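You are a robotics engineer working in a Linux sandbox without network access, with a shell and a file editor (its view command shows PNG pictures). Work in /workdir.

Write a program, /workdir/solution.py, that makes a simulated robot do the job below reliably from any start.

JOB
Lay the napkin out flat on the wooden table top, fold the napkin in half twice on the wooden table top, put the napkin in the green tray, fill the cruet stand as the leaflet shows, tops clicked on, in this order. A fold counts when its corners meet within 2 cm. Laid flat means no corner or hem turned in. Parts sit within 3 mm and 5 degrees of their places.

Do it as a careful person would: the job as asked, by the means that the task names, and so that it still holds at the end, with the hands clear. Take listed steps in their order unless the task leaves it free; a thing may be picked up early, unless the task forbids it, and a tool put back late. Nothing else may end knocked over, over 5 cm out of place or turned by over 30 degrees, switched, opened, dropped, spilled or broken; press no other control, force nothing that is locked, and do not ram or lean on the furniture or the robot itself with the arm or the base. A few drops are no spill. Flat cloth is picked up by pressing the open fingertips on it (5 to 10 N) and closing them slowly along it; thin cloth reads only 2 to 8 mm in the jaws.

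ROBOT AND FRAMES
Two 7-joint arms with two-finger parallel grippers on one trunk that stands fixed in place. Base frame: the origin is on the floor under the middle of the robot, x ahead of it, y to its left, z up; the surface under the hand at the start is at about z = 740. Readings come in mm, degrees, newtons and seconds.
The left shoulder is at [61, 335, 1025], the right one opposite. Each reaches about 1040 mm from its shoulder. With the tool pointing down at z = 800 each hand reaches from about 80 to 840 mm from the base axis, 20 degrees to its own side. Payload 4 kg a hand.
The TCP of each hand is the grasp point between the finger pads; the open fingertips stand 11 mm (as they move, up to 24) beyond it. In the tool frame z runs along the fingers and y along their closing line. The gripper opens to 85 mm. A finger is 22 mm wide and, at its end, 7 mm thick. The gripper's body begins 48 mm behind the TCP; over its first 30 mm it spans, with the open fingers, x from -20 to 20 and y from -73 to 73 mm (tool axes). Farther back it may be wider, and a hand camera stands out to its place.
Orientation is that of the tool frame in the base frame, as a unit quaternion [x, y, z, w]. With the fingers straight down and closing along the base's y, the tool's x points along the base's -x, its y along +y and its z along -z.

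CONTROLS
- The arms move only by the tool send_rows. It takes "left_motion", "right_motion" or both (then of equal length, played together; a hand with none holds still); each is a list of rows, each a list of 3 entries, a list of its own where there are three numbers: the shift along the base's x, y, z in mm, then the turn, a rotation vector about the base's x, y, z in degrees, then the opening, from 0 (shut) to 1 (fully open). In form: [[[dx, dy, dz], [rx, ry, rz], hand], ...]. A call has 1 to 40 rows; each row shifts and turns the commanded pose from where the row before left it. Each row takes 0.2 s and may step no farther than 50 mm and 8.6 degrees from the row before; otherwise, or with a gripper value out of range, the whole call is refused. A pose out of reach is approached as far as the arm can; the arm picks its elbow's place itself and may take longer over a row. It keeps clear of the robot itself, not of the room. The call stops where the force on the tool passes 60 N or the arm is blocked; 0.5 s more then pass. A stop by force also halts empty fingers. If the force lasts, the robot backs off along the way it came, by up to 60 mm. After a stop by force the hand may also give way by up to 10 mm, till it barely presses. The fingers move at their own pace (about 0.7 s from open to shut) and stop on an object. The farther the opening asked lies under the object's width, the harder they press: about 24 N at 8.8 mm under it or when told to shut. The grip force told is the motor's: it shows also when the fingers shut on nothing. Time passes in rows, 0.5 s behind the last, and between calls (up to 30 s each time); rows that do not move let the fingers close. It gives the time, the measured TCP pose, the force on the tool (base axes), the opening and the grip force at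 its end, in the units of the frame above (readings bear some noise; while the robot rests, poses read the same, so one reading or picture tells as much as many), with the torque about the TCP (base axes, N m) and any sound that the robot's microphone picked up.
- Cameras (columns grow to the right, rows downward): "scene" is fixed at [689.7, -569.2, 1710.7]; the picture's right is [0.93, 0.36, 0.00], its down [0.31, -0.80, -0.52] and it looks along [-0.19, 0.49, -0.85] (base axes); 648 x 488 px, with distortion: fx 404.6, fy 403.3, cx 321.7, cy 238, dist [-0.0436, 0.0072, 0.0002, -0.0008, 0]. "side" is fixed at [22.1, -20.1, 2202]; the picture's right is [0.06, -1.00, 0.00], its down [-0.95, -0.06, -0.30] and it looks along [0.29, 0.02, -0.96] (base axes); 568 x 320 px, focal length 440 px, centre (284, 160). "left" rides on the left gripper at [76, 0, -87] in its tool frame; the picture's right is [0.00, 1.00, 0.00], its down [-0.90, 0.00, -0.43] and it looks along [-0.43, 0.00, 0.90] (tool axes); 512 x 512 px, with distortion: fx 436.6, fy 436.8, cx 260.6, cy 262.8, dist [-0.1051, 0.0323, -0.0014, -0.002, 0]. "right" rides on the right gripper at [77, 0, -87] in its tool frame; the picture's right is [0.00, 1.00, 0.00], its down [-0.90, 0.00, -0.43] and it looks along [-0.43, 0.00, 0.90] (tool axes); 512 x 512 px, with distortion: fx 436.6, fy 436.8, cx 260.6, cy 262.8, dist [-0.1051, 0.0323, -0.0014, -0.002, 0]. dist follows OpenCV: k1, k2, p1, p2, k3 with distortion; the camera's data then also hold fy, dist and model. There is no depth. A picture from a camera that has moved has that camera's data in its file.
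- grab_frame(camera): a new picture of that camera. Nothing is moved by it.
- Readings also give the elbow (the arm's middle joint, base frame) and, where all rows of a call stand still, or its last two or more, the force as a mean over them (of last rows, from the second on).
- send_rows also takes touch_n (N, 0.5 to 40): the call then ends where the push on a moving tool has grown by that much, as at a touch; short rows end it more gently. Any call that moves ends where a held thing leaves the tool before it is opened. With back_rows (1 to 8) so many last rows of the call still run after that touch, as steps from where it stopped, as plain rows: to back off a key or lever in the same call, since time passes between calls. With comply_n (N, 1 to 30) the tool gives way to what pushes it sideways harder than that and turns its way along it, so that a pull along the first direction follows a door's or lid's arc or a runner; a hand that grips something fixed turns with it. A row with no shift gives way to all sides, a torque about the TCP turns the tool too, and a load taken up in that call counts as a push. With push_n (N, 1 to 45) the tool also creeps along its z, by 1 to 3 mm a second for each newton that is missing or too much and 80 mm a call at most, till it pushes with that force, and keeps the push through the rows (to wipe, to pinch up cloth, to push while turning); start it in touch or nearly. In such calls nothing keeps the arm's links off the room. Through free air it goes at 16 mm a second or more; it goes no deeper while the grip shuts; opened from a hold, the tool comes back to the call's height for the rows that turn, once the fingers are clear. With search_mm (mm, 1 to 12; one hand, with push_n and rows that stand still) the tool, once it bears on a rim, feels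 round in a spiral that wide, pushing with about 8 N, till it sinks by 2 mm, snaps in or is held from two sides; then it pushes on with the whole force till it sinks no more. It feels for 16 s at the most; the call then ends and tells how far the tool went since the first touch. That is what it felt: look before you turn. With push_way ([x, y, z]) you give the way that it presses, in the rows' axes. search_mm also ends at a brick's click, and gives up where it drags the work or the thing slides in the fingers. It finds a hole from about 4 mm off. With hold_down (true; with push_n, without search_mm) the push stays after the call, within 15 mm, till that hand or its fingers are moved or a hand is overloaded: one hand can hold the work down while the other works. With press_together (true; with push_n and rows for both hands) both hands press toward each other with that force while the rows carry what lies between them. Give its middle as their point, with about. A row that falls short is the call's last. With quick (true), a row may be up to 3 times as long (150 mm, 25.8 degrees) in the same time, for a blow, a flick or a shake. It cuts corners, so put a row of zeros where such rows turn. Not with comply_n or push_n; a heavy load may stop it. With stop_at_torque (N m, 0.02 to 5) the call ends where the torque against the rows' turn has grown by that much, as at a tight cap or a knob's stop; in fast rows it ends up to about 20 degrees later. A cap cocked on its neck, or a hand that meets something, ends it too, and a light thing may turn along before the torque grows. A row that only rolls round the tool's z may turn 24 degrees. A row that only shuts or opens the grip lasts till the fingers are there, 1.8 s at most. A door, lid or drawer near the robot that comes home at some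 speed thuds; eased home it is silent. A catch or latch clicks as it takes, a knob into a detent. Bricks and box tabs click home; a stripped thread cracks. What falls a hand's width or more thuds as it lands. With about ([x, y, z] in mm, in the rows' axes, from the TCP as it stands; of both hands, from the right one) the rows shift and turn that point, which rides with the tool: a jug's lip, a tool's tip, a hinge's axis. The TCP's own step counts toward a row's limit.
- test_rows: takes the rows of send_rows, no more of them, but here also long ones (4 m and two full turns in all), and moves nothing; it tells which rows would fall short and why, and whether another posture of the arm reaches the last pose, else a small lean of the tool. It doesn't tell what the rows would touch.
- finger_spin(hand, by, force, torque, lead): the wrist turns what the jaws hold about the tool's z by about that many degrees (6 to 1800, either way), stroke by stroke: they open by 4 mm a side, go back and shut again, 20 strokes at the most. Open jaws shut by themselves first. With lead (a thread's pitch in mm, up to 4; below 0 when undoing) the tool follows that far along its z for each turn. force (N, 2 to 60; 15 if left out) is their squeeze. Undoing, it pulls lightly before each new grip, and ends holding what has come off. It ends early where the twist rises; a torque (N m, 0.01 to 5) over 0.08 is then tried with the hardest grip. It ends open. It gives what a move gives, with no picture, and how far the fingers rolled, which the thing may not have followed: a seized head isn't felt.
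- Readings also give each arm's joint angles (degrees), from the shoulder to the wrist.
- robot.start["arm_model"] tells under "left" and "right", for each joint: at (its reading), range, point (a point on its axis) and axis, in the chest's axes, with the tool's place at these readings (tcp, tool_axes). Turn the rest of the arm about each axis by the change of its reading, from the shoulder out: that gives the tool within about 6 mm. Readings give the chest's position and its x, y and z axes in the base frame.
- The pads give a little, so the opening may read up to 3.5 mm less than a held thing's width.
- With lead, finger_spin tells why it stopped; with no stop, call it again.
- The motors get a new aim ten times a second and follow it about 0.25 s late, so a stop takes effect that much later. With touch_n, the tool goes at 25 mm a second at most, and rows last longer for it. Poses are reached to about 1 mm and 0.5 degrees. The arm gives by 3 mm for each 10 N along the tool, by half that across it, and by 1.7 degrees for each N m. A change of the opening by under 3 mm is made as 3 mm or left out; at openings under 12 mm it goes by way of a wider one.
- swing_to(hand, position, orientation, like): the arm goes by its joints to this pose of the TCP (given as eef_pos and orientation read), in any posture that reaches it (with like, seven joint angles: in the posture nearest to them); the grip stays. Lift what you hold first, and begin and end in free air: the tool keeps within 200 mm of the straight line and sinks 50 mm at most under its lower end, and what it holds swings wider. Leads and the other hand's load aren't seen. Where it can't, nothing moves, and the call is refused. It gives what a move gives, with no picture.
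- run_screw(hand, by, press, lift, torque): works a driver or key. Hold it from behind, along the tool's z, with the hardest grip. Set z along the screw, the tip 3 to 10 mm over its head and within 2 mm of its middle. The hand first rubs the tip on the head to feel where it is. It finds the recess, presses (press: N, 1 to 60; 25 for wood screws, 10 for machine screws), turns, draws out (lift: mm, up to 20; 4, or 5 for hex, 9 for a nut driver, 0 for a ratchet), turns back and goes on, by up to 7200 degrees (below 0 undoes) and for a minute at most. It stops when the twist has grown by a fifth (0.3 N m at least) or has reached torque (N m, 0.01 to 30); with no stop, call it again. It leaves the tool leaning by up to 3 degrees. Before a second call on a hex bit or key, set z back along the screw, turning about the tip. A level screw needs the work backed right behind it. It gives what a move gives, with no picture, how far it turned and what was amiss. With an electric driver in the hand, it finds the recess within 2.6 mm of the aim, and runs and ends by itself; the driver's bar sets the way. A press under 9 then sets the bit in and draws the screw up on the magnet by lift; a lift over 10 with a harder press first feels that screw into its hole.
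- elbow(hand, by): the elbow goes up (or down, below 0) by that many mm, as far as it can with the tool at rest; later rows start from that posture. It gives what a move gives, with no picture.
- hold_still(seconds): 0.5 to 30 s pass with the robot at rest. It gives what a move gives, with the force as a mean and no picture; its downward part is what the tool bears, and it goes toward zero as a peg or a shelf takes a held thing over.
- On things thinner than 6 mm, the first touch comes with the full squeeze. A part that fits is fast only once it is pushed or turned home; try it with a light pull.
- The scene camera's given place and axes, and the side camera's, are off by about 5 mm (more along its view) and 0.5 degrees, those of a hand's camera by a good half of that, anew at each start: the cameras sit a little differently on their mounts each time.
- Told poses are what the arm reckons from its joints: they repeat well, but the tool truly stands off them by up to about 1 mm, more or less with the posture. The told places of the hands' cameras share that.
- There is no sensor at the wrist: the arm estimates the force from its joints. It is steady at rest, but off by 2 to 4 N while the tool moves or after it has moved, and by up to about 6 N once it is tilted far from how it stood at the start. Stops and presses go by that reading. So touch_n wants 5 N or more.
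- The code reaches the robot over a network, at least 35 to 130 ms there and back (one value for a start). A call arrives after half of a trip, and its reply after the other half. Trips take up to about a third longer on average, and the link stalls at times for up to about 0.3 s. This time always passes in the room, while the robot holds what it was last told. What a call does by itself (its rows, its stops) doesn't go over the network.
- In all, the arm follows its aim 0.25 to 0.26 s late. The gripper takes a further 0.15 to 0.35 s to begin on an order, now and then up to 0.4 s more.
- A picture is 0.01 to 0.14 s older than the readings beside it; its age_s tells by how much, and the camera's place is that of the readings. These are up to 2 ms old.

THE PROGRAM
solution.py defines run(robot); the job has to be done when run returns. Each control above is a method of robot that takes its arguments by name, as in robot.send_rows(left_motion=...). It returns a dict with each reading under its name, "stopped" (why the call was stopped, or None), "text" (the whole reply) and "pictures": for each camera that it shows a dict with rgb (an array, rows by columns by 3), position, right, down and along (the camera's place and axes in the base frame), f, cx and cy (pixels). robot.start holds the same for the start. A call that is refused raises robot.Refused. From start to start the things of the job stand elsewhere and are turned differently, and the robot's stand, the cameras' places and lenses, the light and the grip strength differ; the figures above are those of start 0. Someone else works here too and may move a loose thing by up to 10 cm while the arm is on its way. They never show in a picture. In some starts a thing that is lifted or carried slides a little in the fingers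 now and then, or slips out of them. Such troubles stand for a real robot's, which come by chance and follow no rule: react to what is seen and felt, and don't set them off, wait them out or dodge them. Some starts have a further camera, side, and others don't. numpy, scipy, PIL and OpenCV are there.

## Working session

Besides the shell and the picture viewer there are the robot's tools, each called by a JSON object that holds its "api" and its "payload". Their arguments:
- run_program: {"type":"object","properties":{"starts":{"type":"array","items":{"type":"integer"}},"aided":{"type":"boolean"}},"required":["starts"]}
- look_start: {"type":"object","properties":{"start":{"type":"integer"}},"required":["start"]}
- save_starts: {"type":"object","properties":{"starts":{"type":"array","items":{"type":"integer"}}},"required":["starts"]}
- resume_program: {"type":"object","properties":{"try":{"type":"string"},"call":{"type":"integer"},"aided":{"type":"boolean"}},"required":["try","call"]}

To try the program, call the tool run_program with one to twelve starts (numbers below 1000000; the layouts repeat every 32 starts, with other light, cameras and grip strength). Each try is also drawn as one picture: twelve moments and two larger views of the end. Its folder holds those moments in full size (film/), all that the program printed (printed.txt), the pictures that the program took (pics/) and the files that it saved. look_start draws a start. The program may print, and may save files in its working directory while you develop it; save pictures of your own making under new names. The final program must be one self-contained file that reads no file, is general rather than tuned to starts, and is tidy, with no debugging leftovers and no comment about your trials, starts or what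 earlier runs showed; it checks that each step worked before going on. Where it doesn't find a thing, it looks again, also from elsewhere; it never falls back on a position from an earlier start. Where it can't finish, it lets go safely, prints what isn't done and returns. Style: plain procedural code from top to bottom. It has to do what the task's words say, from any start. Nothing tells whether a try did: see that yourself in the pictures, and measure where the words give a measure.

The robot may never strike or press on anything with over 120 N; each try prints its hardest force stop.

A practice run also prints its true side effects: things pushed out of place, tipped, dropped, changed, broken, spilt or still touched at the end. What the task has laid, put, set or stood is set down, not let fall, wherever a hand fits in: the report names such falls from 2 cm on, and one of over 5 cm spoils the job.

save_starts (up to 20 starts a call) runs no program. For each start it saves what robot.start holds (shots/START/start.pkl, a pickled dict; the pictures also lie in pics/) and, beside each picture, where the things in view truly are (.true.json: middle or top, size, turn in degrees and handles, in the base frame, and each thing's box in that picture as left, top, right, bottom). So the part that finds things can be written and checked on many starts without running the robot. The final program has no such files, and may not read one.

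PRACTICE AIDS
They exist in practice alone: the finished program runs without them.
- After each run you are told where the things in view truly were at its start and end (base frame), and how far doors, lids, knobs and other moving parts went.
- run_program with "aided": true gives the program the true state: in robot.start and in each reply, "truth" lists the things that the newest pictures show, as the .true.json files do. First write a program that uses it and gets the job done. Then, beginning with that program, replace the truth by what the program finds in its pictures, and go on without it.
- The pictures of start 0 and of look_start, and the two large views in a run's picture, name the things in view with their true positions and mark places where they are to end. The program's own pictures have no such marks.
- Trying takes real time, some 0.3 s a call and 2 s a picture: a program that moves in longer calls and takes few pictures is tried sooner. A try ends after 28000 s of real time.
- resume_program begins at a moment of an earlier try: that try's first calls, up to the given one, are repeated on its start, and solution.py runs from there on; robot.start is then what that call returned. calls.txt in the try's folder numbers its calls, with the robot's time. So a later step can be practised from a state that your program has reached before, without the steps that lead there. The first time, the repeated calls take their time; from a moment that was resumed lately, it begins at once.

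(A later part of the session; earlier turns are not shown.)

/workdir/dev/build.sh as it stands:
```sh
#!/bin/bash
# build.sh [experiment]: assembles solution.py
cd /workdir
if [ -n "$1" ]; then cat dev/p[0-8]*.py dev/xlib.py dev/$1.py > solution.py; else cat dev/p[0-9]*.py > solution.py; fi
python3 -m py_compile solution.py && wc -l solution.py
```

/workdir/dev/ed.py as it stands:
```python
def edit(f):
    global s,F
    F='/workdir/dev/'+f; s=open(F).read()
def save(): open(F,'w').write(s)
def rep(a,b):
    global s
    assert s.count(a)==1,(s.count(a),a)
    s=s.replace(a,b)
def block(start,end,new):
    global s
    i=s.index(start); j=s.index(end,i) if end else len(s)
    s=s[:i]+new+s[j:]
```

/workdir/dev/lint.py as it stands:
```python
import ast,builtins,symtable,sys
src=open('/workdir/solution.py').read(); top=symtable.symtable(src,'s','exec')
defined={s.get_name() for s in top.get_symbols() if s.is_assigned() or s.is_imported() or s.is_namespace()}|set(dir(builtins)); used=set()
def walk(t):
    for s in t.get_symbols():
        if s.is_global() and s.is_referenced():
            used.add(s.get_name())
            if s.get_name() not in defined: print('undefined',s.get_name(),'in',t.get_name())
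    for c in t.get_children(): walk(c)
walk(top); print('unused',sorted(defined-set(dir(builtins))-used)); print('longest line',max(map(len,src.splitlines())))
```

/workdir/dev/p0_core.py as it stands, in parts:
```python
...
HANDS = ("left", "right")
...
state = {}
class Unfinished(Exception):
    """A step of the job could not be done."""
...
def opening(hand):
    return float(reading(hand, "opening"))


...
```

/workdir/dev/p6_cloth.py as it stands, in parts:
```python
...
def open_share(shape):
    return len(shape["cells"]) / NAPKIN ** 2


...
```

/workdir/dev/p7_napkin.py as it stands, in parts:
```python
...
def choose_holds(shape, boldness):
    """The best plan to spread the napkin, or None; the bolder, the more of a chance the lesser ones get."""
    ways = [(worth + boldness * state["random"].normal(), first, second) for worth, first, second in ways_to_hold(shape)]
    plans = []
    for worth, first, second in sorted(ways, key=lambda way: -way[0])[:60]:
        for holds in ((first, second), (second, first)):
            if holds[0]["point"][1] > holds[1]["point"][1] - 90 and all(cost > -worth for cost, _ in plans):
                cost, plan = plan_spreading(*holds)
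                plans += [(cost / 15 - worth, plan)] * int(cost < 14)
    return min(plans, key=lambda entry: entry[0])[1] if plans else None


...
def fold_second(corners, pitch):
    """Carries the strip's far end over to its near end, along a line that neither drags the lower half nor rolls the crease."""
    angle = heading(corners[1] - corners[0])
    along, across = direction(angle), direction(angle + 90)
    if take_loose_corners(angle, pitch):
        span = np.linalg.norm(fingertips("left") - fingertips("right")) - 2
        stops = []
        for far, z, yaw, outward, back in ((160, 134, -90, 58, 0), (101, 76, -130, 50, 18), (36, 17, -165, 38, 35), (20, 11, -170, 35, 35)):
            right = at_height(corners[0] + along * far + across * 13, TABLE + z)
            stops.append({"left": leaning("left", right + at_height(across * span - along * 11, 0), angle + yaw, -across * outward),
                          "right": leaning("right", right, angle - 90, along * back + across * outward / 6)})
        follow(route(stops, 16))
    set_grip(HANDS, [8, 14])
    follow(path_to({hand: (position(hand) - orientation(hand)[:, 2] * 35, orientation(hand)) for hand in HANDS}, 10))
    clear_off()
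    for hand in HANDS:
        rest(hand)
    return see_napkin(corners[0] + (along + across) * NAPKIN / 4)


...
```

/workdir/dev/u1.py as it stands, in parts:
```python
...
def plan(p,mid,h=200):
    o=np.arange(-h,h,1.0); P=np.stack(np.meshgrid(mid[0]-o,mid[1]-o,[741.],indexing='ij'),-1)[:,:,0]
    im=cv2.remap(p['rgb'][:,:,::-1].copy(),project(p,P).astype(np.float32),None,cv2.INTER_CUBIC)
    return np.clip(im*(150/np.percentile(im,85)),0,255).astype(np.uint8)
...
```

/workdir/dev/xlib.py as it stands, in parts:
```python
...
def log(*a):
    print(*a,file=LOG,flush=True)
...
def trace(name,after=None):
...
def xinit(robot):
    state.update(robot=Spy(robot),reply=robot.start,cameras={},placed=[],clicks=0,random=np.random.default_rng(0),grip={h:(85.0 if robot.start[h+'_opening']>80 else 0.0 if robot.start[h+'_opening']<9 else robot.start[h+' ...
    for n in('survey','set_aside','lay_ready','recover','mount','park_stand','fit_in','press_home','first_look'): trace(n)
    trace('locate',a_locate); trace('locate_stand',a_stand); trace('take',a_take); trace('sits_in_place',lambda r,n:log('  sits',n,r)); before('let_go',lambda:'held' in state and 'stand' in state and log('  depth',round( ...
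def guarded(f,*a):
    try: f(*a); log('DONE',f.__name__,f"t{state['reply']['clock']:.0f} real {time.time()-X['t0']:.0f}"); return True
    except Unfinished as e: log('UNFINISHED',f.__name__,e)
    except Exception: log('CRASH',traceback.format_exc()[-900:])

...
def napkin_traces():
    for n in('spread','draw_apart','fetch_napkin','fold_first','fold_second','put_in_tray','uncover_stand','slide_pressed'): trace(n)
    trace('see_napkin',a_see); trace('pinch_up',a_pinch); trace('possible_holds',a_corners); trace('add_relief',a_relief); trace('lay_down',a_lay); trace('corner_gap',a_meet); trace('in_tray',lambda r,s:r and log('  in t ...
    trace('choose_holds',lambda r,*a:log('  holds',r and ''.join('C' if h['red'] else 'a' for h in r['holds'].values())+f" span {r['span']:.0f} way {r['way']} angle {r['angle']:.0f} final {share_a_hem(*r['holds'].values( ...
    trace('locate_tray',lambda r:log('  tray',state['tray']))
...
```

```bash
cd /workdir; cat dev/xlib.py; cat dev/t37.py; cat dev/x5.py
```

```text
import time, json, traceback
LOG=open('log.txt','w'); JL=open('joints.txt','w')
np.set_printoptions(suppress=True,linewidth=170,precision=1)
def log(*a):
    print(*a,file=LOG,flush=True)
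X={'n':0,'calls':0,'truth':{},'tag':''}
class Spy:
    def __init__(s,robot): s.r=robot; s.start=robot.start; s.Refused=robot.Refused
    def __getattr__(s,name):
        def call(**k):
            r=getattr(s.r,name)(**k); X['calls']+=1
            if 'right_eef_pos' in r: print(X['calls'],name,r['clock'],*(f"{h[0]} {np.round(r[h+'_eef_pos'])} {np.round(r[h+'_joint angles'])}" for h in HANDS),file=JL,flush=True)
            if name=='grab_frame':
                X['n']+=1; h=k['camera']; p=r['pictures'][h]; f=f"x{X['n']:03d}_{X['tag']}"; X['file']=f
                cv2.imwrite(f+'.png',p['rgb'][:,:,::-1]); d={a:(v.tolist() if hasattr(v,'tolist') else v) for a,v in p.items() if a!='rgb'}
                if h in HANDS: d.update(hand=h,tcp=position(h).tolist(),axes=orientation(h).tolist(),opening=opening(h))
                d['truth']=X['last']=r.get('truth') or []; json.dump(d,open(f+'.json','w'))
            elif name=='send_rows':
                hs=[h for h in HANDS if h+'_motion' in k]; o={a:v for a,v in k.items() if 'motion' not in a}
                extra=[l for l in r['text'].split('\n') if l.startswith(('heard','the right tool','the left tool')) or 'short' in l]
                if o or r['stopped'] or extra or X.get('all') or (len(k[hs[0]+'_motion'])==1 and not any(k[hs[0]+'_motion'][0][0])):
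                    log(f"    c{X['calls']} t{r['clock']:.0f}",*(f"{h[0]}{np.array(r[h+'_eef_pos'])} F{np.array(r[h+'_contact_force']).round()} o{r[h+'_opening']}" for h in hs),o or '',(r['stopped'] or '').split(':',1)[-1][:46],[e[:130] for e in extra] or '',reading(hs[0],'joint angles').round() if 'short' in r['text'] else '')
            elif name=='test_rows' and 'fall short' in r['text']: log('    test:',r['text'][:170].replace('\n',' ').replace('(1 is at the shoulder)',''),reading([h for h in HANDS if h+'_motion' in k][0],'joint angles').round())
            elif name=='elbow': log('    elbow',reading(k['hand'],'joint angles').round(),'->',np.round(r[k['hand']+'_joint angles']))
            return r
        return call
def true_of(name):
    return [t for t in X.get('last',[]) if t['name']=={'pourer':'pourer','top':'shaker top'}.get(KINDS.get(name),{'stand':'cruet stand'}.get(name,name))]
def short(a):
    if isinstance(a,dict): return a.get('name','{}')
    if isinstance(a,(float,np.floating)): return f'{a:.0f}'
    return a if isinstance(a,(str,int,bool)) else ''
def trace(name,after=None):
    f=globals()[name]
    def g(*a,**k):
        old=X['tag']; X['tag']=(name+'-'+str(short(a[0]) if a else '')).replace(' ','-').strip('-')
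        if not after: log(f"{name} {' '.join(str(short(x)) for x in a)} c{X['calls']} t{state['reply']['clock']:.0f}")
        try: r=f(*a,**k)
        except Lost: log('  LOST in',name); raise
        finally: X['tag']=old
        if after: after(r,*a)
        return r
    g.__name__=name; globals()[name]=g
def a_locate(r,name,yaw):
    s=state[name]; c=s['foot']+s['axis']*height_of(name)/2; T=true_of(name); t=min(T,key=lambda t:distance(t['centre'],c)) if T else None
    log('  locate',name,X['file'][:4],c.round(),f"tilt {tilt_of(s['axis']):.0f} to {heading(s['axis']):.0f} s{s['score']:.2f}",*(('err',c-t['centre'],'tilt',t['tilt']) if t else ()))
def a_stand(r,yaw,*a):
    s=state['stand']; T=true_of('stand')
    log('  stand',X['file'][:4],s['foot'].round(),f"s{s['score']:.2f}",*(('err',s['foot']+13*UP-T[0]['centre'],round(wrap(s['yaw']-T[0]['yaw'],90),1)) if T else ()))
    if not a and state['placed']:
        n=state['placed'][-1]; c=seat_of(n)+UP*height_of(n)/2; T=true_of(n)
        if T: t=min(T,key=lambda t:distance(t['centre'],c)); log('  PLACED',n,'true-seat',t['centre']-c,'tilt',t['tilt'])
def a_take(r,name,up): log('  took',name,*(('foot',r['foot'],'pitch',round(np.degrees(np.arctan2(r['axis'][0],-r['axis'][2]))),'gf',state['reply']['right_gripper_force']) if r else ('NONE',)))
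def xinit(robot):
    state.update(robot=Spy(robot),reply=robot.start,cameras={},placed=[],clicks=0,random=np.random.default_rng(0),grip={h:(85.0 if robot.start[h+'_opening']>80 else 0.0 if robot.start[h+'_opening']<9 else robot.start[h+'_opening']) for h in HANDS})
    for n in('survey','set_aside','lay_ready','recover','mount','park_stand','fit_in','press_home','first_look'): trace(n)
    trace('locate',a_locate); trace('locate_stand',a_stand); trace('take',a_take); trace('sits_in_place',lambda r,n:log('  sits',n,r)); before('let_go',lambda:'held' in state and 'stand' in state and log('  depth',round(foot_height(state['held'])-seat_of(state['held']['name'])[2],1))); X['t0']=time.time()
def guarded(f,*a):
    try: f(*a); log('DONE',f.__name__,f"t{state['reply']['clock']:.0f} real {time.time()-X['t0']:.0f}"); return True
    except Unfinished as e: log('UNFINISHED',f.__name__,e)
    except Exception: log('CRASH',traceback.format_exc()[-900:])

def plan_png(shape,tag,marks=()):
    p=shape['picture']; o=np.arange(-200,200,1.0); mid=(shape['outline'].min(0)+shape['outline'].max(0))/2; P=np.stack(np.meshgrid(mid[0]-o,mid[1]-o,[741.],indexing='ij'),-1)[:,:,0]
    im=cv2.remap(p['rgb'][:,:,::-1].copy(),project(p,P).astype(np.float32),None,cv2.INTER_CUBIC); px=lambda q:(int(round(mid[1]-q[1]+200)),int(round(mid[0]-q[0]+200)))
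    for q in shape['outline'][::5]: cv2.circle(im,px(q),0,(255,255,0),-1)
    for i,q in enumerate(shape['truth'].get('own_corners',[])): cv2.putText(im,str(i),px(q),0,0.45,(255,0,0),2); cv2.circle(im,px(q),2,(255,0,0),-1)
    for a,b,col in marks: cv2.line(im,px(a),px(b),col,2)
    cv2.putText(im,tag,(4,392),0,0.6,(0,255,255),2); cv2.imwrite(shape['file'],im)
def a_see(shape,*a):
    T=true_of('napkin'); t=shape['truth']=T[0] if T else {}; c,sides,stray=as_rectangle(shape); shape['file']='n'+X['file'][1:4]+'.png'; X['shape']=shape
    C=np.array(t.get('own_corners',np.zeros((4,3)))); d=lambda i,j:round(distance(C[i],C[j])); D=sorted(d(i,j) for i in range(4) for j in range(i))
    shape['tag']=f"{t.get('lies_open')} "+(f"gap {D[-1]}" if D[-1]<60 else f"gaps {D[0]},{D[1]}" if D[1]<60 else '')+f" st{stray:.0f}"; plan_png(shape,shape['tag'])
    log('  SEE',shape['file'],shape['tag'],'sides',sides.round(),'z',C[:,2]-740,'top',t.get('top_z'),'mid',c.mean(0).round())
def a_pinch(r,poses,width,*a):
    log('  pinch',width,*(f"{h[0]} yaw {yaw_and_lean(p[1])[0]:.0f} lean {np.linalg.norm(yaw_and_lean(p[1])[1]):.0f} o{opening(h)}" for h,p in poses.items()))
    if 'shape' in X: plan_png(X['shape'],X['shape']['tag'],[((p[0]+p[1][:,2]*24-p[1][:,1]*width/2),(p[0]+p[1][:,2]*24+p[1][:,1]*width/2),(0,255,0) if h=='left' else (255,0,255)) for h,p in poses.items()])
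def a_corners(r,shape):
    C=np.array(X['shape']['truth'].get('own_corners',np.zeros((4,3))))[:,:2]
    log('  corners',*(f"{a['worth']:.2f}/{b['worth']:.2f}{a['red']}:{np.argmin(D)}@{D.min():.0f}".replace(', ','') for a,b in r if a['red'] and max(a['worth'],b['worth'])>0 for D in [np.linalg.norm(C-(a['point']-37*a['along']-15*a['inward']),axis=1)]),'hems',sum(not a['red'] and a['worth']>0.2 for a,b in r))
def a_relief(r,s,p):
    o=np.arange(-200,200,1.0); mid=(s['outline'].min(0)+s['outline'].max(0))/2; P=np.stack(np.meshgrid(mid[0]-o,mid[1]-o,indexing='ij'),-1)
    im=cv2.applyColorMap(np.clip((sample(s['relief'],(P-s['origin'])[...,::-1]/2)+2)*10,0,255).astype(np.uint8),cv2.COLORMAP_TURBO)
    M=np.zeros((400,400),np.uint8); cv2.fillPoly(M,[np.round((mid-s['outline']+200)[:,::-1]).astype(np.int32)],1); im[M==0]=0; cv2.imwrite('h'+s['file'][1:],im)
def tips(tag,cams=('scene',)):
    for c in cams: X['tag']=tag+'-'+c; state['robot'].grab_frame(camera=c)
    if not true_of('napkin'): return log('  TIP',tag,'unseen')
    C=np.array(true_of('napkin')[0]['own_corners']); out=[]
    for h in HANDS:
        t=fingertips(h); k=int(np.argmin(np.linalg.norm(C-t,axis=1))); d=C[k]-t
        out.append(f"{h[0]}{k} out {d[1]*SIDE[h]:.0f} x {d[0]:.0f} z{C[k][2]-740:.0f} o{opening(h)} |")
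    log('  TIP',tag,X['file'][:4],*out)
def a_lay(r,start,end,floor,hang,angle,span,turns):
    log('  laid',start.round(),end.round(),f'span {span:.0f}',*(f"{h[0]} o{opening(h)} err {np.linalg.norm(position(h)-pair_at(end,floor+6,angle,span,turns)[h][0]):.0f}" for h in turns))
    pass
def napkin_traces():
    for n in('spread','draw_apart','fetch_napkin','fold_first','fold_second','put_in_tray','uncover_stand','slide_pressed'): trace(n)
    trace('see_napkin',a_see); trace('pinch_up',a_pinch); trace('possible_holds',a_corners); trace('add_relief',a_relief); trace('lay_down',a_lay); trace('corner_gap',a_meet); trace('in_tray',lambda r,s:r and log('  in tray'))
    trace('choose_holds',lambda r,*a:log('  holds',r and ''.join('C' if h['red'] else 'a' for h in r['holds'].values())+f" span {r['span']:.0f} way {r['way']} angle {r['angle']:.0f} final {share_a_hem(*r['holds'].values())} worth {[round(h['worth'],2) for h in r['holds'].values()]}"))
    trace('locate_tray',lambda r:log('  tray',state['tray']))
def a_meet(r,shape,red,loose):
    log('  MEET',f'est{r:.0f}',X['shape']['tag'],red,(np.array(X['shape']['truth'].get('own_corners',np.zeros((4,3))))-[0,0,740]).astype(int).tolist())

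def resumed(robot,board,tray,leaflet):
    r=robot.hold_still(seconds=0.5); robot.start.update({k:v for k,v in r.items() if k not in robot.start})
    robot.start.setdefault('arm_model',{'left':{'axis':[[0,0,-1]]*7,'tool_axes':[[0,0,-1]]*3},'right':{'axis':[[0,0,1]]*7,'tool_axes':[[0,0,-1]]*3}})
    xinit(robot); napkin_traces(); state['reply']=r
    for k,v in (('board',board),('tray',tray),('leaflet',leaflet)): state[k]={'foot':np.array([v[0],v[1],740.]),'yaw':v[2]}
def peek(tag,cams=('scene',)):
    for c in cams: X['tag']=tag+'-'+c; state['robot'].grab_frame(camera=c)
    T=true_of('napkin')
    if T: C=np.array(T[0]['own_corners']); log('  PEEK',tag,X['file'][:4],(C-[0,0,740]).astype(int).tolist(),'top',T[0]['top_z'],[opening(h) for h in HANDS])
def before(name,f):
    g=globals()[name]; globals()[name]=lambda *a,**k:(f(),g(*a,**k))[1]
def after(name,f):
    g=globals()[name]; globals()[name]=lambda *a,**k:(g(*a,**k),f())[0]
import sys,glob,re,cv2,json,numpy as np
# true state of each corner at every near-flat look: displacement from the best-fit square
def fit(C):
    best=None
    for drop in range(4):
        for flip in (1,-1):
            Q=np.array([[-1,-1],[1,-1],[1,1],[-1,1]])*156.*[1,flip]; k=[i for i in range(4) if i!=drop]
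            a,b=Q[k]-Q[k].mean(0),C[k,:2]-C[k,:2].mean(0); t=np.arctan2((a[:,0]*b[:,1]-a[:,1]*b[:,0]).sum(),(a*b).sum()); R=np.array([[np.cos(t),-np.sin(t)],[np.sin(t),np.cos(t)]])
            P=(Q-Q[k].mean(0))@R.T+C[k,:2].mean(0); e=np.linalg.norm(P-C[:,:2],axis=1)
            if best is None or e[k].sum()<best[0]: best=(e[k].sum(),e,flip)
    return best[1],best[2]
if __name__=='__main__':
  for run in sys.argv[1:]:
    for d in sorted(glob.glob(f'/workdir/runs/{run}*')):
        out=[]
        for l in open(d+'/log.txt'):
            if l.startswith(('spread','smooth','turn_out','fold_first','fetch','draw_')): out.append(l[:2].upper())
            if l.startswith('fold_first') and 'all' not in sys.argv: break
            m=re.match(r'  SEE n(\d+).png ([\d.]+)',l)
            if m and float(m[2])>0.8:
                t=[t for t in json.load(open(glob.glob(d+f'/x{m[1]}*.json')[0]))['truth'] if t['name']=='napkin'][0]; C=np.array(t['own_corners']); e,f=fit(C)
                out.append(f"[{m[1]}{'+' if f>0 else '-'} {m[2][1:]} "+' '.join(f"c{i}:{e[i]:.0f}z{C[i,2]-740:.0f}" for i in range(4) if e[i]>16)+']')
        print(d[-3:],' '.join(out))
def run(robot):
    xinit(robot); napkin_traces(); globals().update(print=lambda *a,**k:(LOG.write(' '.join(map(str,a))+'\n'),LOG.flush()))
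    f=choose_holds
    def capped(*a):
        if state['reply']['clock']>CAP: raise Unfinished('time cap')
        return f(*a)
    globals()['choose_holds']=capped
    h=fold_first
    def first(*a):
        if state['reply']['clock']>CAP+40: raise Unfinished('time cap')
        return h(*a)
    globals()['fold_first']=first
    trace('survey',lambda r,*a:log('  known',{k[:3]+k.split()[-1][0]:(*np.round(state[k]['foot'][:2]).astype(int).tolist(),round(float(state[k].get('score',0)),2)) for k in ['stand',*KINDS] if k in state and k not in state['placed']}))
    if guarded(first_look):
        for step in (clear_work_area,do_napkin,fill_stand): guarded(step) or let_go_safely()
        for h_ in HANDS: rest(h_)
CAP=520
```

```bash
cd /workdir; sed -n 330,360p dev/p7_napkin.py; python3 dev/t37.py 084 | cut -c1-600
```

```text
    span = distance(*map(fingertips, HANDS)) - 4
    cramped = max(180 - span, 0)
    level = {hand: level[hand] - [0, 0, SIDE[hand] * cramped / 10] for hand in HANDS}
    if not (way > 0 and plan["one hem"] and holding() and draw_over_edge(end, span, level)):
        lay_down(start + [cramped * (way > 0), 0], end, TABLE + 30, 254, 90, span, level)
    comb_out(end, way, span, level, 185 < span < 255 and share_a_hem(*plan["holds"].values()))
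    clear_off()
    return True


def comb_out(end, way, span, turns, by_corners):
    """Touches down moving inward and back, which brushes the tips that hang beside the fingers outward on the table.

    Then it takes up the slack. Corners are pressed down for that, and the opening fingers draw their pleats out.
    """
    stops = [(2, 24, 10), (10, 7, 36), (10, 7, 36), (10, 3, 38) if by_corners else (0, 7, 0)]
    follow(route([pair_at(end - [way * back, 0], TABLE + z, 90, span - narrower, turns) for back, z, narrower in stops], 7))
    if by_corners:
        set_grip(HANDS, [0] * 4, push_n=6)
        follow({hand: [(position(hand) + [0, SIDE[hand] * step, 0], orientation(hand)) for step in (6, 12, 18)] for hand in HANDS}, push_n=5)
        slide_fingers({hand: np.array([0.0, SIDE[hand]]) for hand in HANDS}, [13, 23, 33, 33, 33], 5)


def both_ways(stages, span, yaws, width, roll=0.0):
    """The better of the two ways to share out the ends of a line: its cost, stages and turns."""
    plans = []
    for flip in (0, 180):
        turned = [(middle, z, angle + flip) for middle, z, angle in stages]
        crossed = max(abs(wrap(turned[0][2] - 90)) - 95, 0)
        if crossed < 45:
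            cost, turns = plan_pair(turned, span, dict.fromkeys(HANDS, yaws), width, roll * (1 - flip / 90))
615 SP [015- .83 c1:74z1] DR DR DR [017- .9 c1:47z1] DR [019- .95 c1:17z1] DR [021- .96 ] SP [024- .96 ] DR DR [027- .99 ] FO
618 SP [014- .94 c2:17z1] DR DR [016- .98 ] FO
624 SP [017- .93 ] DR DR [019- .96 ] DR [021- .98 ] DR [023- .99 ] FO
628 SP [012- .93 c3:19z1] DR DR [014- .98 ] FO
629 SP [012- .95 ] DR DR [014- .98 ] FO
631 SP [017- .91 c2:26z1] DR DR DR [019- .99 ] DR [021- .99 ] FO
633 SP [013- .9 c1:17z1 c2:25z1 c3:16z1] DR DR [015- .95 c3:25z1] DR [017- .98 ] FO
634 SP SP [016- .87 c3:61z1] DR DR [019- .89 c3:59z1] SP [021- .87 c1:21z10 c2:16z7 c3:83z1] SP SP [025- .81 c0:23z2 c1:77z15 c2:24z11 c3:19z12] DR [027- .9 c1:50z14 c2:18z13 c3:18z12] SP [029- .88 c0:19z1 c1:60z9 c3:21z12] DR DR [031- .95 c1:17z10 c3:39z12] DR [033- .96 c1:16z10 c3:38z12]
636 SP [012- .81 c1:60z1] SP [014- .96 c3:17z1] DR [016- .98 ] DR [018- .99 ] FO
637 SP SP SP SP SP SP SP SP SP SP
638 SP SP [014- .91 c0:18z1 c2:18z1 c3:51z1] DR DR [016- .97 c3:35z1] SP [018- .88 c1:22z1 c2:44z0 c3:28z1] DR DR [020- .9 c0:21z2 c3:42z1] DR [022- .95 c3:42z1] DR [024- .98 c3:29z1] SP [026- .9 c2:23z1 c3:41z1] DR DR [028- .98 c3:28z1] FO
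639 SP [013- .92 ] DR DR [015- .98 ] DR [017- .98 ] FO
```

```bash
cd /workdir; python3 - <<'E'
exec(open('dev/ed.py').read())
edit('p7_napkin.py')
rep('''    plans = []
    for worth, first, second in sorted(ways, key=lambda way: -way[0])[:60]:''','''    plans, nearly_flat = [], open_share(shape) > 0.85
    for worth, first, second in sorted(ways, key=lambda way: -way[0])[:60]:''')
rep('''plans += [(cost / 15 - worth, plan)] * int(cost < 14)''','''plans += [(cost / 15 - worth + 0.45 * (nearly_flat and plan["way"] < 0), plan)] * int(cost < 14)''')
rep("(36, 17, -165, 38, 35), (20, 11, -170, 35, 35)","(35, 17, -165, 38, 35), (18.5, 11, -170, 35, 35)")
save()
E
cat > dev/x14.py <<'E'
def run(robot):
    xinit(robot); napkin_traces()
    trace('draw_over_edge',lambda r,*a:log('  WIPE',r,[opening(h) for h in HANDS],f"t{state['reply']['clock']:.0f}"))
    g=see_napkin
    def capped(*a):
        r=g(*a)
        if state['reply']['clock']>CAP: raise Unfinished('time cap')
        return r
    globals()['see_napkin']=capped
    if guarded(first_look) and guarded(clear_work_area): guarded(lay_flat)
CAP=270
E
dev/build.sh x14; python3 dev/lint.py
```

```text
2405 solution.py
unused ['after', 'do_napkin', 'fill_stand', 'peek', 'resumed', 'run', 'tips']
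longest line 329
```

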